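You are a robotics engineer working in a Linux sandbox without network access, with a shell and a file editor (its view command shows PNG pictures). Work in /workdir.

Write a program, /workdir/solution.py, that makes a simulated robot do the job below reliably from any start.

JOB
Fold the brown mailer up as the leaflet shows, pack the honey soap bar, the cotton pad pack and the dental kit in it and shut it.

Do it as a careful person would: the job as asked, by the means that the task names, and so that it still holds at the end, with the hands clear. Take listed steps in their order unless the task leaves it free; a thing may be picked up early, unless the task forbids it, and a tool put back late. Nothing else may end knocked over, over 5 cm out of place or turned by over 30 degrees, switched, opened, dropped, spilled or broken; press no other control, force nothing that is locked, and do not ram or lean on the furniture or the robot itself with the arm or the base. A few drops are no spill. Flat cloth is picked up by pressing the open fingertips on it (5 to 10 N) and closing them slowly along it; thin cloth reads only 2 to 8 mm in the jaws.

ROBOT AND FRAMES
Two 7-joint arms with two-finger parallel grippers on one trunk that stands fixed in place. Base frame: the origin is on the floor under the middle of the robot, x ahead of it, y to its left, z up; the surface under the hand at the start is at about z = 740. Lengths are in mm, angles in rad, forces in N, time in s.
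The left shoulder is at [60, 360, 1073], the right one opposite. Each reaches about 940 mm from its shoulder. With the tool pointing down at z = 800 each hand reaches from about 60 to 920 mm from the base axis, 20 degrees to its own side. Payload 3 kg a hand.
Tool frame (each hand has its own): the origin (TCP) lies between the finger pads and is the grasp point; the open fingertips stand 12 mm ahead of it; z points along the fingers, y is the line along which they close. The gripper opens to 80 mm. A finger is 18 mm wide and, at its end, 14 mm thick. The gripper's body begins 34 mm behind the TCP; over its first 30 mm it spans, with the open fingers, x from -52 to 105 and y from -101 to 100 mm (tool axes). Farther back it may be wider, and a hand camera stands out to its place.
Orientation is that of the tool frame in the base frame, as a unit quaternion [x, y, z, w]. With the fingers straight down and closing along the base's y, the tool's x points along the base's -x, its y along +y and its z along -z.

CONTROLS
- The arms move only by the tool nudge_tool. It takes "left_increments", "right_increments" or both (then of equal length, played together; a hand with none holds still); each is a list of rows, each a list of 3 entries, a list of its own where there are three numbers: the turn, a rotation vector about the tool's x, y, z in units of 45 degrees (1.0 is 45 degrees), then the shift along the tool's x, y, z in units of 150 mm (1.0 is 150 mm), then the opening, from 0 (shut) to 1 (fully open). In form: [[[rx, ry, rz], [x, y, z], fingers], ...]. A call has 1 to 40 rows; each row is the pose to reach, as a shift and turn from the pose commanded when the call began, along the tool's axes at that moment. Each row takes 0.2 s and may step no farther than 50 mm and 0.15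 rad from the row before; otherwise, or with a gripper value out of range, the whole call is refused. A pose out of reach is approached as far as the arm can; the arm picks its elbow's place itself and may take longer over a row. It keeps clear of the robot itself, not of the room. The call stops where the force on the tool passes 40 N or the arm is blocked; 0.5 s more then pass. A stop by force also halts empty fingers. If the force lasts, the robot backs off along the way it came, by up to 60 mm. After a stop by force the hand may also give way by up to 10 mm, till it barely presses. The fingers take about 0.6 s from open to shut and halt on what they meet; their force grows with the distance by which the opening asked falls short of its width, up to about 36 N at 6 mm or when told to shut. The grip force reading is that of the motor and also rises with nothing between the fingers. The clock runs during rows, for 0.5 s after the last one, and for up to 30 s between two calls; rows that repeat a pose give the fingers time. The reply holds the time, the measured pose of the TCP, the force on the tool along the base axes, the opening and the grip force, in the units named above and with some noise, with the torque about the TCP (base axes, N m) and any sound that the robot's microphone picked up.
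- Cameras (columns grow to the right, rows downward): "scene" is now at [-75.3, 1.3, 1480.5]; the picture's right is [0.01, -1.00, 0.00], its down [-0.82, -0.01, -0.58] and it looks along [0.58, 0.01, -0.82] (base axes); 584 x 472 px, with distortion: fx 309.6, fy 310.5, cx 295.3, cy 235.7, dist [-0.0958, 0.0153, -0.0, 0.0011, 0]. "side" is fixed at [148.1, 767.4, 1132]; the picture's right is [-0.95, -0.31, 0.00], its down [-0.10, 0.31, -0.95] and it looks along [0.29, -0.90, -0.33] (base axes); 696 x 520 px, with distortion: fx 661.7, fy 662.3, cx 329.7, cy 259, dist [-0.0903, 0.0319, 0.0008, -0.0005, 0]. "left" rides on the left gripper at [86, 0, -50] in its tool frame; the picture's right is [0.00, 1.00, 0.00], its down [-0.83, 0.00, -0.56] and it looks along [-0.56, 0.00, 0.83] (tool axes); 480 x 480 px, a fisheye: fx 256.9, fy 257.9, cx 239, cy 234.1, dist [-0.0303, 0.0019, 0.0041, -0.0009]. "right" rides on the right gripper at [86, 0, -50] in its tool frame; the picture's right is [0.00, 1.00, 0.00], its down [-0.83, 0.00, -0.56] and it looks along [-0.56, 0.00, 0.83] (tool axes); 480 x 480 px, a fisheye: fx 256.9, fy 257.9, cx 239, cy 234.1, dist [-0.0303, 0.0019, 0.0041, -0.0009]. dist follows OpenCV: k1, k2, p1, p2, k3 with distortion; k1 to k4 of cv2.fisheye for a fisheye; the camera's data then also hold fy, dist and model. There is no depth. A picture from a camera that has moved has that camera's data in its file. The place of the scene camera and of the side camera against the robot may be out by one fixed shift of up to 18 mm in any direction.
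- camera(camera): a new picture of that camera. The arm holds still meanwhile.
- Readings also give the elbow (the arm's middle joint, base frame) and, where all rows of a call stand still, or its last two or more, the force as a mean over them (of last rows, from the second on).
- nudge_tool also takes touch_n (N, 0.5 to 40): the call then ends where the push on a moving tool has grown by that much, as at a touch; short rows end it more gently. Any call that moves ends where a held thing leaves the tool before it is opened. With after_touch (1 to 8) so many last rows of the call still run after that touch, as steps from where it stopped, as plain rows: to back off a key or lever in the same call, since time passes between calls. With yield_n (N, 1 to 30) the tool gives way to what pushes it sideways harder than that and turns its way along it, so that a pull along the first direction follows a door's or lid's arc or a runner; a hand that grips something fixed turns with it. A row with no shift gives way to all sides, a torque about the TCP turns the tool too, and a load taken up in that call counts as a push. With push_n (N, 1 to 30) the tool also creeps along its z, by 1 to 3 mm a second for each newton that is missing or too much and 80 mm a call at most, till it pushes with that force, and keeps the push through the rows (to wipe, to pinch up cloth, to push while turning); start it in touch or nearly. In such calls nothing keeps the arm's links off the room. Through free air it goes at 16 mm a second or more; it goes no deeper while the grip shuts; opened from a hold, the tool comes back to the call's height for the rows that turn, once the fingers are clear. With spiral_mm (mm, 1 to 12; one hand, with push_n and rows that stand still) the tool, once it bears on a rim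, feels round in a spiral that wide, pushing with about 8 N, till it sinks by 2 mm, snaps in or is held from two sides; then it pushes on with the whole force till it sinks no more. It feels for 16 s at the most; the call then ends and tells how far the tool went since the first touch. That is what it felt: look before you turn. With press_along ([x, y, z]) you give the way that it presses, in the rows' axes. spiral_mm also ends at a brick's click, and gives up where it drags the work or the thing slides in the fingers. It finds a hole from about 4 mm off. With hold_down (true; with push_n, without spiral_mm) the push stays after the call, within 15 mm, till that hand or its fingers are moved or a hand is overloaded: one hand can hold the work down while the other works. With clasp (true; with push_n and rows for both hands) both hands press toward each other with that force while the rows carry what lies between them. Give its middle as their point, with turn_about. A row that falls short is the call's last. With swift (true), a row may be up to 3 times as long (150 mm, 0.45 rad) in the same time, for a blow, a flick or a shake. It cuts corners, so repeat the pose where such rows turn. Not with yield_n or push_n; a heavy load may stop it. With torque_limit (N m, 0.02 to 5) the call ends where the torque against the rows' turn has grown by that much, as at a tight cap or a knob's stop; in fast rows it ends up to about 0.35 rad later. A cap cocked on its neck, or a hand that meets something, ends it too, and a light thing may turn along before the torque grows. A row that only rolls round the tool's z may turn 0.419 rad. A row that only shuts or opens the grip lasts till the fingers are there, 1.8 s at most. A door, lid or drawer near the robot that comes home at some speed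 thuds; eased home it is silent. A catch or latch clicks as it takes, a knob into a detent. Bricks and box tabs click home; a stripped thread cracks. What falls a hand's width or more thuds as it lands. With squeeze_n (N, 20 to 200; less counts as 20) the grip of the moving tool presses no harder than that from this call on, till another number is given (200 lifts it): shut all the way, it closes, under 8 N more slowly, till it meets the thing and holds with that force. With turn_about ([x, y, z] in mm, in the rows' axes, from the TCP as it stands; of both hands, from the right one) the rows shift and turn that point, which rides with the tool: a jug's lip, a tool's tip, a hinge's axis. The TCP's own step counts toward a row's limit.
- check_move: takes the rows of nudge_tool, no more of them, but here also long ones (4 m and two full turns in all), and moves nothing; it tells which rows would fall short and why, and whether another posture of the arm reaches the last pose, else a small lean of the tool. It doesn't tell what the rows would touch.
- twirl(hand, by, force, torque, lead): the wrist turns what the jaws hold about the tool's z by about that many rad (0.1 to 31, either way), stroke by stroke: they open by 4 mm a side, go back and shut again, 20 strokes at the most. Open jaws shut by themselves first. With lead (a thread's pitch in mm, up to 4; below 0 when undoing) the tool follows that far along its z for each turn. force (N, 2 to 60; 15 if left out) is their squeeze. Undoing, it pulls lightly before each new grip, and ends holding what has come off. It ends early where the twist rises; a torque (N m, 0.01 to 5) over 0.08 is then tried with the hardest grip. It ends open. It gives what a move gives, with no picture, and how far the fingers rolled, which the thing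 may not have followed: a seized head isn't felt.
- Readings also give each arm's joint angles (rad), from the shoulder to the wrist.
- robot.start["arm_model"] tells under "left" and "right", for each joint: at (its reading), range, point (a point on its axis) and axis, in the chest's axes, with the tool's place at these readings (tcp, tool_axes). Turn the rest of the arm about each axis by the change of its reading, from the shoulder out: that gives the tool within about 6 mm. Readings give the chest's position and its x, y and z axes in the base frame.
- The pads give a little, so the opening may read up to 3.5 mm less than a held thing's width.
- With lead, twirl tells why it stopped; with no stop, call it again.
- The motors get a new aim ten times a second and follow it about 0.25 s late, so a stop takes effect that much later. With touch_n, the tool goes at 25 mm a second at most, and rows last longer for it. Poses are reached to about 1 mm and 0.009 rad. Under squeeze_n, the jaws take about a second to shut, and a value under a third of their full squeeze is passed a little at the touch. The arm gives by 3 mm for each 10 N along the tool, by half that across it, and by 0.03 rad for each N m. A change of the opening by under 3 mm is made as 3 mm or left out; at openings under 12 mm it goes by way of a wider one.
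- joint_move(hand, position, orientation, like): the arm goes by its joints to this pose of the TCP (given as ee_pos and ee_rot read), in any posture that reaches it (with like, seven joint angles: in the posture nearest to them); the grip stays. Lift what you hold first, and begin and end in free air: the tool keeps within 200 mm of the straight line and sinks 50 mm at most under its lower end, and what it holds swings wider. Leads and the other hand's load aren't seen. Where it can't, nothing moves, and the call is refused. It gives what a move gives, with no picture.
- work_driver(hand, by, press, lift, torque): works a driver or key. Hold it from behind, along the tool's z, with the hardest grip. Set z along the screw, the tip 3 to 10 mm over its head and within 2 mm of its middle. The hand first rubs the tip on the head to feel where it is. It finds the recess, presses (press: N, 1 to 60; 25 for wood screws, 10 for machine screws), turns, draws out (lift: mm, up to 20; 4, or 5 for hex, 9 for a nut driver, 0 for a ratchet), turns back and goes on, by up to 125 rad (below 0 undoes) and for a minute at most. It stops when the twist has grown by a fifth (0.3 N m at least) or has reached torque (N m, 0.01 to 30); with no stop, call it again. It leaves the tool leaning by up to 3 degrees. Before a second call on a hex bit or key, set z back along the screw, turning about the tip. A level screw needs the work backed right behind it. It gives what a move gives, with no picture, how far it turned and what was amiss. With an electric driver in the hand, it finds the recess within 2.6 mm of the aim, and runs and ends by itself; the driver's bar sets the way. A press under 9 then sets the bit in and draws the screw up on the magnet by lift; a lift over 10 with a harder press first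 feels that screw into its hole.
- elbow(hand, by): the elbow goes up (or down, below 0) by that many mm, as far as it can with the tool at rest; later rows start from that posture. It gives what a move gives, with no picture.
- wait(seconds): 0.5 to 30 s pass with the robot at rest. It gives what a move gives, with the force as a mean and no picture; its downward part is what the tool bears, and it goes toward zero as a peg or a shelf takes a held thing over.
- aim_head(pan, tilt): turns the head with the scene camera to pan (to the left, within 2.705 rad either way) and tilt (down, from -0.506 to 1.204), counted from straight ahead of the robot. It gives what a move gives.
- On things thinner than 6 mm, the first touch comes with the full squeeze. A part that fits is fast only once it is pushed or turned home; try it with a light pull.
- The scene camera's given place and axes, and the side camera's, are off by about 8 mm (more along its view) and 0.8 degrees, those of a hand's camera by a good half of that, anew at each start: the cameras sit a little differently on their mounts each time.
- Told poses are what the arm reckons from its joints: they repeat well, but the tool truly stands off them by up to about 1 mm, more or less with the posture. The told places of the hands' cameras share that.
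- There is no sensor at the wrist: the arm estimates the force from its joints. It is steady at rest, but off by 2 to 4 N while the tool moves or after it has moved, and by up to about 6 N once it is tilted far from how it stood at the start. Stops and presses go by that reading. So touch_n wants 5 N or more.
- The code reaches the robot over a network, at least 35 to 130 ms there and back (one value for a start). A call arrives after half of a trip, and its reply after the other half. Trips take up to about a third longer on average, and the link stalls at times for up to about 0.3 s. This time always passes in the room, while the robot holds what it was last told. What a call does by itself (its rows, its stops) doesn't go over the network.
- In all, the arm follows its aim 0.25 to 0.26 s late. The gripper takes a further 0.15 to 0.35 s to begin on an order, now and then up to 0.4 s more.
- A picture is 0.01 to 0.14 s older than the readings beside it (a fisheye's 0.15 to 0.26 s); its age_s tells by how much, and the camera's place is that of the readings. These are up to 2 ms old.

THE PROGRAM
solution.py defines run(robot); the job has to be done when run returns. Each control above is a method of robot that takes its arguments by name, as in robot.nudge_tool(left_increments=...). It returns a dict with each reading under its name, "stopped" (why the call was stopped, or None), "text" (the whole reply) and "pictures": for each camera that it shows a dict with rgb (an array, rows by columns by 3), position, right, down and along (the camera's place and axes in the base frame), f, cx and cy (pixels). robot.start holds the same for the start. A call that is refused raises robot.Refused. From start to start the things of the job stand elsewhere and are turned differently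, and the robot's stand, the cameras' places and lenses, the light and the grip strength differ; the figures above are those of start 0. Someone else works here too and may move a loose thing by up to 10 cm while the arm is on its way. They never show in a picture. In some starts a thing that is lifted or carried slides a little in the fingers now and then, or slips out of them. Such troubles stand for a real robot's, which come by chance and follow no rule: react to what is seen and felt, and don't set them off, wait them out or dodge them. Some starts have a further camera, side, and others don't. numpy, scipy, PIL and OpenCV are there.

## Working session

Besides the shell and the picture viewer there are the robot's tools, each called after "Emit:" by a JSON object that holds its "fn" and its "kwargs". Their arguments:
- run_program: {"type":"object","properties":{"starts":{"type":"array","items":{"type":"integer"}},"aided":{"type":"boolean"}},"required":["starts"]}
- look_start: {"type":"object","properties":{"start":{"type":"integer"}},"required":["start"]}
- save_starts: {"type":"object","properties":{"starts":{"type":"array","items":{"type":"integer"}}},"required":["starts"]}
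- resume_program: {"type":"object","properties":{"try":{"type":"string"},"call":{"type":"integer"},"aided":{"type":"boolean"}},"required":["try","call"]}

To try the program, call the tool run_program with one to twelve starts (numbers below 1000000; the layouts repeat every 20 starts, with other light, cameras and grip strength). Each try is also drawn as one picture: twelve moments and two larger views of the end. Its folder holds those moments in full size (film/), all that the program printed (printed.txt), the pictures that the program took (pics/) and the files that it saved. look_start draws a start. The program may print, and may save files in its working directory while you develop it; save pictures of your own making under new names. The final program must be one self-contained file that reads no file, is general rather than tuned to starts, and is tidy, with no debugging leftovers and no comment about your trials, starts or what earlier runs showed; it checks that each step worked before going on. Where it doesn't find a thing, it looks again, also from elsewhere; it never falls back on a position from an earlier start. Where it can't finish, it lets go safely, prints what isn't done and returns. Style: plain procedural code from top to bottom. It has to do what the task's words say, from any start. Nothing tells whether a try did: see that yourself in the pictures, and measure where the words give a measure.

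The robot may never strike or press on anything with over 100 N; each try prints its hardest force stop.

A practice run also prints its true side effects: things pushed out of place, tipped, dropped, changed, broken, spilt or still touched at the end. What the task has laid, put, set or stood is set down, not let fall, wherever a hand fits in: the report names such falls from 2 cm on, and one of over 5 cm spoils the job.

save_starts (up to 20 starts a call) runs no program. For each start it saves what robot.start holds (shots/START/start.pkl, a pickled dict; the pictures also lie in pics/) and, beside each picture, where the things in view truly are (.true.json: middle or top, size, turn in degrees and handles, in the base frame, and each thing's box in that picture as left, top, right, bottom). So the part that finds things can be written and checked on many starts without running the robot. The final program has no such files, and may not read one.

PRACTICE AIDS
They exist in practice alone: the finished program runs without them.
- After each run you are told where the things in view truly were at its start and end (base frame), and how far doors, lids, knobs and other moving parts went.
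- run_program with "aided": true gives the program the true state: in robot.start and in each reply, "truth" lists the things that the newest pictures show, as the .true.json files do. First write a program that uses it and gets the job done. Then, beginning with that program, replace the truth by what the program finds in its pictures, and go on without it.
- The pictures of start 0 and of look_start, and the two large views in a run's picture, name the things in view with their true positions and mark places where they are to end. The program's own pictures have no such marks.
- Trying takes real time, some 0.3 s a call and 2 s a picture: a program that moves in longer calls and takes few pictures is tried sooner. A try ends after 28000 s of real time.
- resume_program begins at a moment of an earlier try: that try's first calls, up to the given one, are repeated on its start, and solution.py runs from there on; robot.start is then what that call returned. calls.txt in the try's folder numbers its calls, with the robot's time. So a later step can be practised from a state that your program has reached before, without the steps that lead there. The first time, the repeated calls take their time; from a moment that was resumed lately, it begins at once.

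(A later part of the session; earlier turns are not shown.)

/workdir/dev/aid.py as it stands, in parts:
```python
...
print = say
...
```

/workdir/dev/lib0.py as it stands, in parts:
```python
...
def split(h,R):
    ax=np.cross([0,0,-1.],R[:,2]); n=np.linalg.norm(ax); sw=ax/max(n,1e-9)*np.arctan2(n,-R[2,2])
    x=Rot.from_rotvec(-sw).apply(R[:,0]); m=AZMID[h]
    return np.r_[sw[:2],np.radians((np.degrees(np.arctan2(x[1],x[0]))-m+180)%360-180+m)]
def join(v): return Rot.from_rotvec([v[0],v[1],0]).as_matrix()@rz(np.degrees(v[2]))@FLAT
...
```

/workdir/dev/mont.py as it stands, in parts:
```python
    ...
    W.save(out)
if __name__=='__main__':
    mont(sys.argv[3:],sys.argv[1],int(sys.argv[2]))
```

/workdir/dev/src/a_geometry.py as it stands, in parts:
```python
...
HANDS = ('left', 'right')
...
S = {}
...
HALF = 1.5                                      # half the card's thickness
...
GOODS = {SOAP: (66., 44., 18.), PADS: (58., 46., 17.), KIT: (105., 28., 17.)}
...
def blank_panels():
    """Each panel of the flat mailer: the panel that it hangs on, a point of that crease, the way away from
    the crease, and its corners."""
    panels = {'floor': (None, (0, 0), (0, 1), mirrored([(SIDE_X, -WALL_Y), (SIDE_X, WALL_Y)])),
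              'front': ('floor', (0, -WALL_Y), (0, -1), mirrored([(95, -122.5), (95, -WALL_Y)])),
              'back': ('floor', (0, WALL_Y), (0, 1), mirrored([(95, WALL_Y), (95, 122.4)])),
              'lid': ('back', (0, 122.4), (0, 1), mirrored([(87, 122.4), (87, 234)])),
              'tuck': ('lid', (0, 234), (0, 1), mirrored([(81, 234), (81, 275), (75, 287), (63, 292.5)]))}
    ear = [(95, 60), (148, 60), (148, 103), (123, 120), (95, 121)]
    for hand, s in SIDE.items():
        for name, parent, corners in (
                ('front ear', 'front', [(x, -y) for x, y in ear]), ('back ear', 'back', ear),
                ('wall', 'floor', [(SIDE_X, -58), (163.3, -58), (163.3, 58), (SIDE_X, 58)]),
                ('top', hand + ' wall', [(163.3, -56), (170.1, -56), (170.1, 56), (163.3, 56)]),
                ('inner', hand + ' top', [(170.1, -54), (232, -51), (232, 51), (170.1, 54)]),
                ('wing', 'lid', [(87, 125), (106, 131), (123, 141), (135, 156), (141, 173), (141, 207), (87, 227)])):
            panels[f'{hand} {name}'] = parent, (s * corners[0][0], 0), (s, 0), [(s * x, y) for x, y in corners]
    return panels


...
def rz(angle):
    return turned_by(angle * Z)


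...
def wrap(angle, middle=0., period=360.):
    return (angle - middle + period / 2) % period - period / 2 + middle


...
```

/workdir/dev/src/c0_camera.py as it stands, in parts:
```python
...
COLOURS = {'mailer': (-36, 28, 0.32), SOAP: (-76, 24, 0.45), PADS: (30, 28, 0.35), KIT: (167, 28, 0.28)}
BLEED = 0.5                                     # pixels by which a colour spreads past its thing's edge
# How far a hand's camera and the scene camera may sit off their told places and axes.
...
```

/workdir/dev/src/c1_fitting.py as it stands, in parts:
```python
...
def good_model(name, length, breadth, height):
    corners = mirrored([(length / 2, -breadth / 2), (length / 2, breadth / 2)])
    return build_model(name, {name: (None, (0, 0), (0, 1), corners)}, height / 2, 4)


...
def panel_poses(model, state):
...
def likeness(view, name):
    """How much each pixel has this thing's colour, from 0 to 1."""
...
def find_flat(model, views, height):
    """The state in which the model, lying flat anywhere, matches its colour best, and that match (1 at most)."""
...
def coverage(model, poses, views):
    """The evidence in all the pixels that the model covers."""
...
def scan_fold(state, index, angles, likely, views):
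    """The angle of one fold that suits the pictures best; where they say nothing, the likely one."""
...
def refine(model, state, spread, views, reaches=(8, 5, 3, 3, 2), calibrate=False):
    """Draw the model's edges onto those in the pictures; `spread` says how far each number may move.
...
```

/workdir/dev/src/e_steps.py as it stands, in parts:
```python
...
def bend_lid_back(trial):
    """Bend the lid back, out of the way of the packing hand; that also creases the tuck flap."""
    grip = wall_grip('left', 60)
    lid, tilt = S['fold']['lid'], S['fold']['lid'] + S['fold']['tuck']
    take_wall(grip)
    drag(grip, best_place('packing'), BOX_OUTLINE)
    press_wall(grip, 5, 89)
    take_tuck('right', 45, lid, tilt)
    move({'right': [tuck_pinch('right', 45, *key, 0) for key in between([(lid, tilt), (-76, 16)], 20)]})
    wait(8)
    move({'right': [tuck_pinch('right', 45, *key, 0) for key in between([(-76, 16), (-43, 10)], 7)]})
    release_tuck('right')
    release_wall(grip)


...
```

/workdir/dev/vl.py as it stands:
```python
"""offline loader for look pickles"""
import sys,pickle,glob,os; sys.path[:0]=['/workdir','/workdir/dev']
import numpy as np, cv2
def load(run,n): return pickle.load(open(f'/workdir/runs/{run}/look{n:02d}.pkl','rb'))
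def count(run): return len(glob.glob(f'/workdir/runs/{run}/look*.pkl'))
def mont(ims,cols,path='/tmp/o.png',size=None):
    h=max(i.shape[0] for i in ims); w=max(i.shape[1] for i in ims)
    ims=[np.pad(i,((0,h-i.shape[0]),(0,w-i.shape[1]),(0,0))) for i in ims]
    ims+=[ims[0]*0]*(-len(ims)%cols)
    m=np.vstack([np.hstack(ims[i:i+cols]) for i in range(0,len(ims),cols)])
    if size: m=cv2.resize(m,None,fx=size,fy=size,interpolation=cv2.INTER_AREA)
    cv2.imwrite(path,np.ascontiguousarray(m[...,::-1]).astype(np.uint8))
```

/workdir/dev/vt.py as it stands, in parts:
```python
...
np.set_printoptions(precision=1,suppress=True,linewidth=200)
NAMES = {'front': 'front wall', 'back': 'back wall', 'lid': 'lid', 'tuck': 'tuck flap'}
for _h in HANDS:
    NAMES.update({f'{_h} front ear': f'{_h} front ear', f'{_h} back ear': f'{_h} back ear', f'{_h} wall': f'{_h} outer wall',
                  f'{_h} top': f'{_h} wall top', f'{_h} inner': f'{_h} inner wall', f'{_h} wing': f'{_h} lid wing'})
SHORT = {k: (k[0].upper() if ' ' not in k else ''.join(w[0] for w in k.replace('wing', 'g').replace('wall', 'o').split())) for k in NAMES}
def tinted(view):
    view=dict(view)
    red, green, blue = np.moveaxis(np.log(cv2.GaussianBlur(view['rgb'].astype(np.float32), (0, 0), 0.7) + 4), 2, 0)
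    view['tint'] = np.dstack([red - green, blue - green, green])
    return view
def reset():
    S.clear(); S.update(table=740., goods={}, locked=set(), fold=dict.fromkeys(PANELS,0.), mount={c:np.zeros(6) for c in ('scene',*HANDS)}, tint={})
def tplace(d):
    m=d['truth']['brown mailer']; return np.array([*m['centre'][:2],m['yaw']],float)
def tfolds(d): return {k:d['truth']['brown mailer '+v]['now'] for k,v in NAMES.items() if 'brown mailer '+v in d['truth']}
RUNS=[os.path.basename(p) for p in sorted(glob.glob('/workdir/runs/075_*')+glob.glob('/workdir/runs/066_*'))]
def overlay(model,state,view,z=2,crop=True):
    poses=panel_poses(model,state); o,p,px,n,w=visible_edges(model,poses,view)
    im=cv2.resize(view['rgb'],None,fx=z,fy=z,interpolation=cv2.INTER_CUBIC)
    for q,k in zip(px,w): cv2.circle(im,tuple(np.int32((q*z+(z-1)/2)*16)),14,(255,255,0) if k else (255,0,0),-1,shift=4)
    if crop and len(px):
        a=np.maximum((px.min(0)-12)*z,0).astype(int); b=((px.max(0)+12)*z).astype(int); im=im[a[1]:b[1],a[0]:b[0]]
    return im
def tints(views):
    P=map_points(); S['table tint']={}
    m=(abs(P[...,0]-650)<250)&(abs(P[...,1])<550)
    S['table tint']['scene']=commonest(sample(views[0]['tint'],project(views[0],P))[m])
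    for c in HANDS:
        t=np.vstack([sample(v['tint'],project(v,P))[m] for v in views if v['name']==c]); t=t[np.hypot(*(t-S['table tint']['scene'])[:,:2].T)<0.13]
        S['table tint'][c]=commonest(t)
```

```bash
cd /workdir; python3 - <<'E'
p='/workdir/dev/src/a_geometry.py'; s=open(p).read()
s=s.replace("(148, 103), (123, 120), (95, 121)]","(148, 103), (123, 119), (95, 120)]")
s=s.replace("(106, 131), (123, 141), (135, 156), (141, 173), (141, 207), (87, 227)]","(106, 131), (122, 142), (134, 157), (141.5, 174), (141.5, 207), (87, 227)]")
s=s.replace("(232, -51), (232, 51)","(232.5, -51.5), (232.5, 51.5)")
open(p,'w').write(s)
p='/workdir/dev/src/c0_camera.py'; s=open(p).read()
s=s.replace("BLEED = 0.5 ","BLEED = 0.55").replace("0.55                                    #","0.55                                    #")
open(p,'w').write(s)
E
cat > dev/src/c2_looking.py <<'E'


# ---------------------------------------------------------------- looking at the mailer

FOLD_RANGE = {'front': (0, 100), 'back': (0, 100), 'lid': (-70, 95), 'tuck': (-10, 125), 'ear': (-8, 130),
              'wall': (0, 95), 'top': (-5, 105), 'inner': (-5, 115), 'wing': (-8, 130)}


def mailer_state(folds):
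    x, y, yaw = S['place']
    return np.array([x, y, S['table'] + HALF, yaw, 0, 0, *(folds[name] for name in FOLDS)], float)


def shift_to_fit(state, views, steps):
    """Slide and turn the mailer's model, step by step, to where it covers most card."""
    best = coverage(MAILER, panel_poses(MAILER, state), views)
    for step in steps:
        for _ in range(12):
            others = [state + sign * step * size * np.eye(len(state))[index]
                      for index, size in ((0, 1), (1, 1), (3, 0.4)) for sign in (-1, 1)]
            scores = [coverage(MAILER, panel_poses(MAILER, other), views) for other in others]
            if max(scores) <= best:
                break
            state, best = others[np.argmax(scores)], max(scores)
    return state, best


def fit_mailer(views, expected):
    """Fit the mailer's place and folds, starting from what they were and from what the last step should have made of them."""
    likely = mailer_state({**S['fold'], **expected})
    state, _ = max((shift_to_fit(guess, views, (24, 8, 3)) for guess in (likely, mailer_state(S['fold']))),
                   key=lambda fit: fit[1])
    likely = state.copy()
    spread = np.array([20, 20, 0.01, 10, 0.01, 0.01] + [8] * len(FOLDS))
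    for reaches in ((8, 5, 3), (5, 3, 3, 2)):
        for index, name in enumerate(FOLDS, 6):
            low, high = FOLD_RANGE[name.split()[-1]]
            angles = state[index] + 7 * np.arange(np.ceil((low - state[index]) / 7), (high - state[index]) / 7)
            state[index] = scan_fold(state, index, np.append(state[index], angles), likely[index], views)
        state, found = refine(MAILER, state, spread, views, reaches)
    return state, found
E
cat > dev/t_track.py <<'E'
exec(open('/workdir/dev/vt.py').read())
def expect(what):
    w=what.split(); h='left' if 'left' in w else 'right'
    if 'front wall' in what: return {'front':69}
    if 'back wall' in what: return {'front':69,'back':65}
    if 'ears' in what: return {h+' front ear':93,h+' back ear':93}
    if 'crease' in what: return {h+' wall':28}
    if 'lock' in what: return {'front':89,'back':89,**{f'{h} {p}':90 for p in ('wall','top','inner','front ear','back ear')}}
    if 'lid back' in what: return {'lid':-42,'tuck':52}
    if 'wing' in what: return {h+' wing':93,'tuck':42}
    if 'raise' in what: return {'lid':5,'tuck':68}
    if 'tuck' in what: return {'lid':85,'tuck':94}
    if 'home' in what: return {'lid':90,'tuck':89}
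    return {}
def calibrate(r):
    reset(); d=load(r,1); views=[tinted(v) for v in d['views']]; tints(views); tp=tplace(d)
    st,q=refine(MAILER,np.array([*tp[:2],741.5,tp[2],0,0,*np.zeros(16)]),np.array([30,30,2,10,.01,.01,*np.full(16,.01)]),views,(12,8,5,3,3,2,2,2),True)
    S['table']=st[2]-HALF
def one(r,n,chain=True):
    d=load(r,n)
    if d['what'].startswith('hover'): return None
    views=[tinted(v) for v in d['views']]
    S['place']=d['S']['place'].copy()
    if not chain: S['fold'].update(d['S']['fold'])
    t0=time.time(); st,q=fit_mailer(views,expect(d['what'])); t=time.time()-t0
    S['fold'].update(zip(FOLDS,st[6:]))
    tp=tplace(d); e=rz(tp[2]).T@np.array([*(st[:2]-tp[:2]),0]); tf=tfolds(d)
    err={k:S['fold'][k]-v for k,v in tf.items() if 'brown mailer '+NAMES[k] in d['fresh']}
    return dict(r=r,n=n,what=d['what'],e=e[:2],yaw=wrap(st[3]-tp[2]),q=q,t=t,err=err,tf=tf,st=st),views
def track(r):
    calibrate(r); out=[]
    for n in range(2,count(r)+1):
        o=one(r,n)
        if o: out.append(o[0])
    return out
def line(o,lim=4):
    return f"{o['r'][1:].replace('start','')} {o['n']} {o['what'][-14:]} {o['e']} y{o['yaw']:.1f} q{o['q']:.2f} "+' '.join(f"{SHORT[k]}{o['tf'][k]:.0f}{v:+.0f}" for k,v in o['err'].items() if abs(v)>lim*(2 if k.split()[-1] in('ear','top','inner','wing') else 1))
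if __name__=='__main__':
    from multiprocessing import Pool
    runs=sys.argv[1:] or RUNS
    with Pool(2) as p: res=sum(p.map(track,runs,1),[])
    pickle.dump(res,open('/tmp/track.pkl','wb'))
    bad=[o for o in res if np.abs(o['e']).max()>2.5 or abs(o['yaw'])>1.5 or line(o).count('+')+line(o).split('q')[-1].count('-')>0]
    for o in (res if len(runs)<3 else bad[:60]): print(line(o))
    print(len(bad),'of',len(res),'time',np.mean([o['t'] for o in res]),'e sd',np.std([o['e'] for o in res],0),'mean',np.mean([o['e'] for o in res],0),'min q',min(o['q'] for o in res))
E
python3 dev/t_track.py 075_start24 075_start20
```

```text
75_24 2 start [-0.3  1. ] y-0.0 q0.96 
75_24 3 the front wall [-0.1  0.7] y0.1 q0.96 
75_24 4  the back wall [-0.3  0.7] y-0.2 q0.95 
75_24 5 the right ears [0.7 1.4] y-0.3 q0.96 
75_24 6  the left ears [0.1 0.8] y-0.4 q0.97 
75_24 7 the right side [0.3 0.9] y-0.2 q0.98 
75_24 8 the right side [-0.2  0.4] y0.1 q0.97 rfe90-9
75_24 9  the left side [0.7 0.7] y-0.1 q0.96 rfe90-10
75_24 10  the left side [0.8 1. ] y-0.4 q0.97 
75_24 11 d the lid back [1.1 1.5] y-0.4 q0.98 
75_24 13 honey soap bar [0.9 1.3] y-0.5 q0.98 lt89+10
75_24 15 otton pad pack [1.  1.6] y-0.5 q0.98 lt89+13 rfe90-8
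75_24 17 the dental kit [0.7 0.8] y-0.2 q0.99 lt89+15 li90-9
75_24 18 ove the mailer [0.6 1.7] y-0.1 q0.97 lt89+16 li90-10
75_24 19 the right wing [0.3 1.4] y-0.1 q0.97 lt89+16 li90-10
75_24 20  the left wing [0.8 1.1] y0.2 q0.98 lt89+17 li90-10
75_24 21 raise the lid [1.  1.3] y-0.3 q0.97 lt89+17 li90-10
75_24 22 e tuck flap in [0.4 1. ] y0.1 q0.98 lt89+15 li90-9 lg93+37 rg93-31
75_20 2 start [0.9 1.5] y0.3 q0.96 
75_20 3 the front wall [0.6 1.4] y0.2 q0.96 
75_20 4  the back wall [0.1 1.1] y0.1 q0.95 
75_20 5 the right ears [0.9 1.2] y0.1 q0.96 
75_20 6  the left ears [0.1 0.6] y-0.3 q0.96 
75_20 7 the right side [0.2 0.7] y-0.2 q0.96 
75_20 8 the right side [1.2 1.4] y-0.5 q0.94 rfe90-12
75_20 9  the left side [1.6 1.2] y0.0 q0.93 rfe90-9
75_20 10  the left side [0.9 1.9] y-0.2 q0.94 rfe90-9
75_20 11 d the lid back [1.4 1.7] y0.0 q0.94 lt89+8 rfe90-10 ri90+11
75_20 13 honey soap bar [1.4 1.6] y-0.0 q0.95 rfe90-10 ri90+12
75_20 15 otton pad pack [0.9 1.6] y0.0 q0.95 lt89+8 ri90+12
75_20 17 the dental kit [0.7 1.2] y0.5 q0.95 lt89+11 ri90+12
75_20 18 ove the mailer [0.5 1.1] y0.1 q0.94 lt89+14 rfe90-10 ri90+11
75_20 19 the right wing [0.4 1.7] y0.1 q0.95 lt89+15 li90-9 rfe90-11 ri90+11
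75_20 20  the left wing [1.  1.4] y-0.4 q0.95 lt89+17 li90-10 rfe90-10 ri90+12
75_20 21 raise the lid [1.9 1.3] y-0.2 q0.97 lt89+14 rfe90-10
75_20 22 e tuck flap in [1.4 0.7] y0.5 q0.96 lt89+15 rt89-8 ri90-93
75_20 23 e tuck flap in [1.7 1.1] y0.3 q0.97 lt89+15 li90-9 rt89-9 ri90-91 rg92-11
75_20 24 e tuck flap in [1.3 1.2] y0.1 q0.97 lt89+16 li90-9 rt89-9 ri90-87 rg92-11
24 of 38 time 2.5214213509308663 e sd [0.5 0.4] mean [0.7 1.2] min q 0.9338942307692307
```

```bash
cd /workdir; python3 - <<'E'
p='/workdir/dev/src/c2_looking.py'; s=open(p).read()
s=s.replace('''    spread = np.array([20, 20, 0.01, 10, 0.01, 0.01] + [8] * len(FOLDS))
''','''    hidden = [f'{hand} {part}' for hand in S['locked'] for part in ('front ear', 'back ear', 'top', 'inner')]
    spread = np.array([20, 20, 0.01, 10, 0.01, 0.01] + [0.01 if name in hidden else 8 for name in FOLDS])
''')
s=s.replace('''            state[index] = scan_fold(state, index, np.append(state[index], angles), likely[index], views)
''','''            state[index] = 90 if name in hidden else scan_fold(state, index, [state[index], *angles], likely[index], views)
''')
open(p,'w').write(s)
p='/workdir/dev/t_track.py'; s=open(p).read()
s=s.replace("    S['place']=d['S']['place'].copy()\n","    S['place']=d['S']['place'].copy(); S['locked']=d['S'].get('locked',set())\n")
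open(p,'w').write(s)
E
time python3 dev/t_track.py | cut -c1-150
```

```text
66_10 8 the right side [0.7 1.8] y-0.2 q0.97 rt36+15 ri71-16
66_10 9 the right side [-0.1  1.8] y0.0 q0.94 rt33+11 ri71-12
66_10 10 the right side [0.5 1.4] y-0.3 q0.96 rt34+13 ri71-13
66_12 9 the right side [-0.9  0.5] y0.3 q0.95 rfe90-12 rt69+21 ri109-10
66_12 10 the right side [-0.4  0.3] y0.5 q0.95 rt48+28 ri60-30
66_12 11 the right side [ 0.1 -0.4] y0.4 q0.89 rt43+24 ri64-25
66_18 8 the right side [ 0.2 -0.1] y-0.0 q0.79 ro50+40 rt28+10 ri53-57
66_18 9 the right side [ 0.6 -0.1] y-0.2 q0.84 rt28+16 ri53-51
66_18 10 ove the mailer [ 0.5 -0.2] y0.1 q0.90 rt28+40 ri53-40
66_18 11 the right side [ 0.6 -0.9] y-0.1 q0.92 rt28+34 ri53-33
66_2 12 the right side [0.3 0.7] y-0.4 q0.98 rfe90-10 rt70+19 ri109-11
66_2 23 ove the mailer [0.1 0.7] y0.0 q0.93 lo90+6
66_2 24 the right wing [-0.7 -0.1] y-0.1 q0.93 lo90+8
66_2 25  the left wing [ 0.6 -0.5] y-0.5 q0.93 lo90+8
66_2 26 raise the lid [0.7 0.7] y0.0 q0.95 lo90+7
66_3 8 the right side [0.1 0.3] y0.4 q0.96 rfe90-10 rt70+22 ri108-12
66_3 24 e tuck flap in [ 0.3 -0.3] y0.1 q0.72 lg94-10 rg92-10
66_3 25 e tuck flap in [1.1 0.7] y0.0 q0.98 rg92-10
66_7 9 the right side [-1.   0.1] y0.7 q0.82 rfe87-29 ro51+47 ri66-71
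66_7 10 the right side [-0.2  0.3] y0.4 q0.82 ri60-68
66_7 11 ove the mailer [-1.6 -0.1] y0.4 q0.83 rfe90-34 ro51+41 rt40+12 ri60-66
66_7 12 the right side [-0.3  0.7] y0.3 q0.82 ri65-73
75_20 22 e tuck flap in [1.7 0.7] y0.6 q0.96 rg92-9
75_20 23 e tuck flap in [1.7 1. ] y0.3 q0.96 lg92+8 rg92-11
75_20 24 e tuck flap in [1.5 1. ] y0.1 q0.97 lg92+9 rg92-11
75_24 22 e tuck flap in [0.3 1. ] y0.1 q0.98 lg93-15 rg93-31
75_29 24 e tuck flap in [ 1.  -0.7] y0.3 q0.98 lg93-16 rg92-31
75_31 24 e tuck flap in [0.6 1.3] y-0.4 q0.99 lo90+4 lg94-16 rg91-29
75_33 21 e tuck flap in [ 0.5 -0.5] y-0.0 q1.00 lg93-14 rg93-32
75_35 21 e tuck flap in [0.9 0.2] y-0.2 q1.00 lo90+5 lg92-15 rg92-31
75_36 11 d the lid back [-0.4  1.4] y-0.0 q0.98 lo90+5
75_36 13 honey soap bar [-0.6  1.3] y-0.1 q0.99 lo90+5
75_36 15 otton pad pack [-0.   1.3] y0.1 q0.98 lo90+4
75_36 17 the dental kit [-0.   1.3] y0.3 q0.99 lo90+7
75_36 18 ove the mailer [-0.7  1.1] y0.1 q0.98 lo90+6
75_36 19 the right wing [-0.2  1. ] y-0.0 q0.97 lo90+7
75_36 20  the left wing [0.3 0.4] y-0.1 q0.97 lo90+6
75_36 21 raise the lid [0.2 0.4] y-0.2 q0.98 lo90+5
75_36 22 e tuck flap in [0.7 1.4] y0.4 q0.96 lo90+5
75_36 24 e tuck flap in [1.2 0.5] y-0.1 q0.96 lg92+14 rg92-8
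75_39 19 the right wing [0.1 1.2] y0.1 q0.98 lo90+4
75_39 20  the left wing [0.6 1.5] y-0.3 q0.98 lo90+4
75_39 22 e tuck flap in [0.9 1.5] y0.1 q0.98 lo90+6 lg92-15 rg92-31
75_39 23 s the lid home [0.8 1.4] y0.2 q0.99 lo90+6 lg92-15 rg92-31
44 of 259 time 2.0630276663423044 e sd [0.7 0.8] mean [0.4 0.4] min q 0.72
real	4m43.252s
user	8m56.727s
sys	0m1.070s
```

```bash
cd /workdir; python3 - <<'E'
p='/workdir/dev/src/c2_looking.py'; s=open(p).read()
a=s.index('def fit_mailer(')
s=s[:a]+'''def fit_mailer(views, outcomes):
    """Fit the mailer's place and folds, starting from what the last step may have made of them, or nothing."""
    guesses = [mailer_state({**S['fold'], **outcome}) for outcome in (*outcomes, {})]
    state, _ = max((shift_to_fit(guess, views, (24, 8, 3)) for guess in guesses), key=lambda fit: fit[1])
    likely = state.copy()
    hidden = [f'{hand} {part}' for hand in S['locked'] for part in ('front ear', 'back ear', 'top', 'inner')]
    spread = np.array([20, 20, 0.01, 10, 0.01, 0.01] + [0.01 if name in hidden else 8 for name in FOLDS])
    limits = np.array([FOLD_RANGE[name.split()[-1]] for name in FOLDS])
    for reaches in ((8, 5, 3), (5, 3, 3, 2)):
        for index, (name, (low, high)) in enumerate(zip(FOLDS, limits), 6):
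            angles = state[index] + 7 * np.arange(np.ceil((low - state[index]) / 7), (high - state[index]) / 7)
            state[index] = 90 if name in hidden else scan_fold(state, index, [state[index], *angles], likely[index], views)
        state, found = refine(MAILER, state, spread, views, reaches)
        state[6:] = np.clip(state[6:], *limits.T)
    return state, found


def fit_good(name, views):
    """Find one of the goods, lying on any of its faces. Returns its state, its size as it lies and the match."""
    length, breadth, height = GOODS[name]
    fits = []
    for size, doubt in (((length, breadth, height), 0), ((length, height, breadth), 0.15), ((breadth, height, length), 0.2)):
        model = good_model(name, *size)
        state, match = find_flat(model, views, 4 + size[2] / 2)
        if match > 0.15:
            state, found = refine(model, state, np.array([10, 10, 3, 10, 0.01, 0.01]), views, (12, 8, 5, 3, 2))
            fits.append((found - doubt, state, size, match))
    return max(fits, key=lambda fit: fit[0], default=None)
'''
s=s.replace("'wall': (0, 95)","'wall': (0, 91)")
open(p,'w').write(s)
p='/workdir/dev/t_track.py'; s=open(p).read()
s=s.replace("fit_mailer(views,expect(d['what']))","fit_mailer(views,[expect(d['what'])]+([{h+' wall':52,h+' top':35,h+' inner':60} for h in HANDS if 'lock the '+h in d['what']]))")
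open(p,'w').write(s)
E
cat > dev/t_goods.py <<'E'
src=open('/workdir/dev/t_track.py').read(); exec(src[:src.index("if __name__")])
def goods(r):
    calibrate(r); out=[]
    for n in range(1,count(r)+1):
        d=load(r,n); w=d['what']
        if not (w=='start' or w.startswith(('hover','pack')) or 'raise' in w): continue
        views=[tinted(v) for v in d['views']]
        for name in GOODS:
            if w.startswith(('hover','pack')) and name not in w: continue
            t0=time.time(); f=fit_good(name,views); T=d['truth'][name]
            if f is None: out.append((r,n,w,name,None)); continue
            out.append((r,n,w,name,np.array([*(f[1][:3]-T['centre']),wrap(f[1][3]-T['yaw'],0,180)]),f[0],f[3],f[2]==GOODS[name],T['tilt'],time.time()-t0))
    return out
if __name__=='__main__':
    from multiprocessing import Pool
    with Pool(2) as p: res=sum(p.map(goods,sys.argv[1:] or RUNS,1),[])
    for kind in ('start','hover','pack','raise'):
        for name in GOODS:
            a=[o for o in res if o[2].startswith(kind) and o[3]==name]; ok=[o for o in a if o[4] is not None]
            e=np.array([o[4] for o in ok])
            print(kind,name[:6],len(ok),len(a),'med',np.median(e,0),'max',np.abs(e).max(0),f'found {min(o[5] for o in ok):.2f}..{np.median([o[5] for o in ok]):.2f} match {min(o[6] for o in ok):.2f}..{np.median([o[6] for o in ok]):.2f} flat',sum(o[7] for o in ok),f't{np.mean([o[-1] for o in ok]):.1f}')
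    for o in res:
        if o[4] is None or (np.abs(o[4]).max()>(3 if o[2][0] in 'hs' else 12)): print(*o[:2],o[2][:5],o[3][:5],*[np.round(x,2) if not isinstance(x,(bool,type(None))) else x for x in o[4:]])
E
python3 dev/t_track.py 066_start18 066_start7 | grep -v '  *$' | cut -c1-150; time python3 dev/t_goods.py | head -60
```

```text
66_18 8 the right side [-0.1  0.1] y-0.0 q0.93 rt28-13 ri53+15
66_18 9 the right side [-0.1 -0.3] y-0.3 q0.94 rt28-19 ri53+22
66_18 10 ove the mailer [ 0.1 -0.4] y0.0 q0.94 rt28-22 ri53+25
66_18 11 the right side [ 0.3 -0.9] y-0.1 q0.92 rt28-25 ri53+30
66_7 11 ove the mailer [-1.6  0.3] y0.5 q0.95 rt40+11 ri60-10
66_7 12 the right side [-0.6  0.6] y0.3 q0.92 rt40+15 ri65-14
6 of 21 time 2.5982066563197543 e sd [0.7 0.6] mean [-0.4 -0.2] min q 0.9226869455006337
start honey  16 16 med [ 2.   0.3 -2.3 -0.4] max [7.9 2.3 4.9 1.7] found 0.44..0.56 match 0.76..0.82 flat 16 t0.5
start cotton 16 16 med [ 1.4 -0.8  0.7 -0.2] max [4.3 1.6 2.9 1.2] found 0.76..0.88 match 0.62..0.81 flat 16 t0.5
start dental 16 16 med [ 0.9 -0.9  1.5 -0. ] max [3.2 2.4 3.2 0.9] found 0.57..0.96 match 0.29..0.74 flat 16 t0.5
hover honey  12 12 med [ 2.3 -2.6 -5.1 -0.1] max [4.8 5.2 7.5 1.1] found 0.98..1.00 match 0.86..0.88 flat 12 t0.4
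hover cotton 12 12 med [ 2.2 -0.5 -2.3 -0. ] max [3.9 3.6 4.8 0.8] found 1.00..1.00 match 0.86..0.88 flat 12 t0.4
hover dental 11 11 med [ 0.2 -2.  -0.5 -0. ] max [3.9 3.9 2.5 0.5] found 1.00..1.00 match 0.62..0.66 flat 11 t0.4
pack honey  12 12 med [ 1.   0.7  2.3 -0.5] max [3.6 1.6 4.  1.8] found 0.51..0.86 match 0.62..0.65 flat 12 t0.5
pack cotton 12 12 med [ 1.  -1.7  1.2 -0.9] max [5.2 1.9 2.7 1.9] found 0.45..0.75 match 0.19..0.63 flat 12 t0.5
pack dental 11 11 med [ 0.9  0.3 -0.5 -0.3] max [1.6 0.8 2.2 1.3] found 0.72..0.73 match 0.54..0.59 flat 11 t0.5
raise honey  11 11 med [ 1.   1.2  4.  -0.4] max [3.4 2.5 5.8 2.9] found 0.48..0.52 match 0.37..0.42 flat 11 t0.5
raise cotton 11 11 med [ 2.5 -1.2  0.3 -3.2] max [ 4.1  2.1  2.9 20.1] found 0.32..0.44 match 0.23..0.24 flat 11 t0.5
raise dental 11 11 med [ 0.   0.2 -0.8 -0.7] max [1.4 0.7 3.6 1.8] found 0.59..0.71 match 0.48..0.55 flat 11 t0.5
066_start10 2 start honey [ 4.5 -0.2 -1.7 -1. ] 0.62 0.82 True 0 0.44
066_start12 2 start denta [-3.2 -0.7  2.6  0.9] 0.57 0.29 True 0 0.46
066_start2 2 start honey [ 4.6 -0.8 -3.3 -0.9] 0.56 0.81 True 0 0.48
066_start2 2 start denta [ 1.3 -1.3  3.2 -0.5] 0.99 0.76 True 0 0.56
066_start2 17 hover honey [ 2.9  1.6 -4.4 -0. ] 0.98 0.94 True 0 0.42
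066_start3 2 start honey [ 4.5  0.2 -3.  -1.7] 0.59 0.81 True 0 0.5
066_start3 13 hover honey [ 4.8  0.1 -5.5  0.6] 1.0 0.86 True 0 0.4
066_start3 15 hover cotto [ 3.5 -0.3 -2.8  0.3] 1.0 0.88 True 0 0.36
075_start20 2 start honey [ 4.6  0.5 -4.3  0.2] 0.56 0.85 True 0 0.45
075_start20 12 hover honey [ 4.2 -2.3 -5.1 -0.1] 1.0 0.87 True 0 0.41
075_start20 14 hover cotto [ 3.5 -2.1 -2.8  0.3] 1.0 0.88 True 0 0.4
075_start21 12 hover honey [-1.8 -2.9 -3.7  0.1] 1.0 0.86 True 0 0.41
075_start21 14 hover honey [-1.3 -3.5 -3.4 -0.1] 1.0 0.89 True 0 0.4
075_start21 23 raise cotto [-0.8 -0.1  2.9 20.1] 0.32 0.26 True 0 0.57
075_start22 2 start honey [ 4.2 -0.8 -3.8 -1.4] 0.59 0.82 True 0 0.48
075_start24 2 start honey [ 6.9  0.8 -1.3 -0.1] 0.55 0.8 True 0 0.46
075_start24 2 start cotto [ 4.3  0.1  2.2 -0.3] 0.87 0.82 True 0 0.54
075_start24 12 hover honey [ 4.8  4.5 -2.9 -0.7] 1.0 0.87 True 0 0.41
075_start24 14 hover cotto [ 3.6  3.  -0.8 -0.4] 1.0 0.86 True 0 0.39
075_start24 16 hover denta [ 3.3 -0.7  0.7 -0.4] 1.0 0.66 True 0 0.39
075_start29 14 hover honey [-2.5 -4.4 -5.5 -1.1] 1.0 0.86 True 0 0.46
075_start29 16 hover cotto [-2.4 -3.6 -2.3 -0.1] 1.0 0.86 True 0 0.38
075_start31 2 start honey [ 7.9 -0.4 -4.9 -0.4] 0.51 0.82 True 0 0.45
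075_start31 2 start cotto [ 3.7 -1.5 -2.9 -0.4] 0.84 0.8 True 0 0.5
075_start31 12 hover honey [ 4.6  2.3 -7.5 -0.4] 1.0 0.9 True 0 0.36
075_start31 14 hover cotto [ 3.6  1.  -4.8  0.3] 1.0 0.91 True 0 0.37
075_start31 16 hover cotto [ 3.5  1.3 -4.3  0.8] 1.0 0.92 True 0 0.39
075_start31 18 hover denta [ 1.5 -4.  -2.5  0.1] 1.0 0.66 True 0 0.38
075_start33 2 start honey [-0.3 -0.1 -3.3  0.3] 0.65 0.82 True 0 0.45
075_start33 12 hover honey [-3.9 -3.  -4.7 -0. ] 1.0 0.88 True 0 0.36
075_start33 14 hover cotto [-3.9 -0.7 -2.5  0. ] 1.0 0.86 True 0 0.39
075_start35 12 hover honey [ 3.5  0.8 -5.1 -0.7] 1.0 0.88 True 0 0.42
075_start35 16 hover denta [ 1.8 -3.3 -1.  -0.5] 1.0 0.66 True 0 0.41
075_start36 12 hover honey [ 0.9 -4.1 -5.4 -0.4] 0.98 0.87 True 0 0.4
075_start36 16 hover denta [-3.2  1.6 -0.4  0.1] 1.0 0.63 True 0 0.41
075_start39 12 hover honey [ 1.7 -5.2 -5.2  0.2] 0.98 0.89 True 0 0.38
075_start39 14 hover cotto [ 0.8 -3.5 -2.2 -0.2] 1.0 0.9 True 0 0.39
075_start39 16 hover denta [-3.9  0.1 -0.6 -0.2] 1.0 0.64 True 0 0.4
real	0m44.654s
user	1m20.577s
sys	0m0.862s
```

```bash
cd /workdir; python3 - <<'E'
src=open('/workdir/dev/t_track.py').read(); exec(src[:src.index("if __name__")])
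ims=[]
for r in ('075_start39','075_start24'):
  calibrate(r)
  for n,name in zip((12,14,16),GOODS):
    d=load(r,n); v=tinted(d['views'][0]); T=d['truth'][name]
    m=good_model(name,*GOODS[name]); st=np.array([*T['centre'],T['yaw'],0,0],float)
    a=overlay(m,st,v,2); l=dict(v,rgb=np.uint8(np.dstack([likeness(v,name)*255]*3))); ims+=[a,overlay(m,st,l,2)]
mont(ims,6)
E
```

```text
(no output)
```

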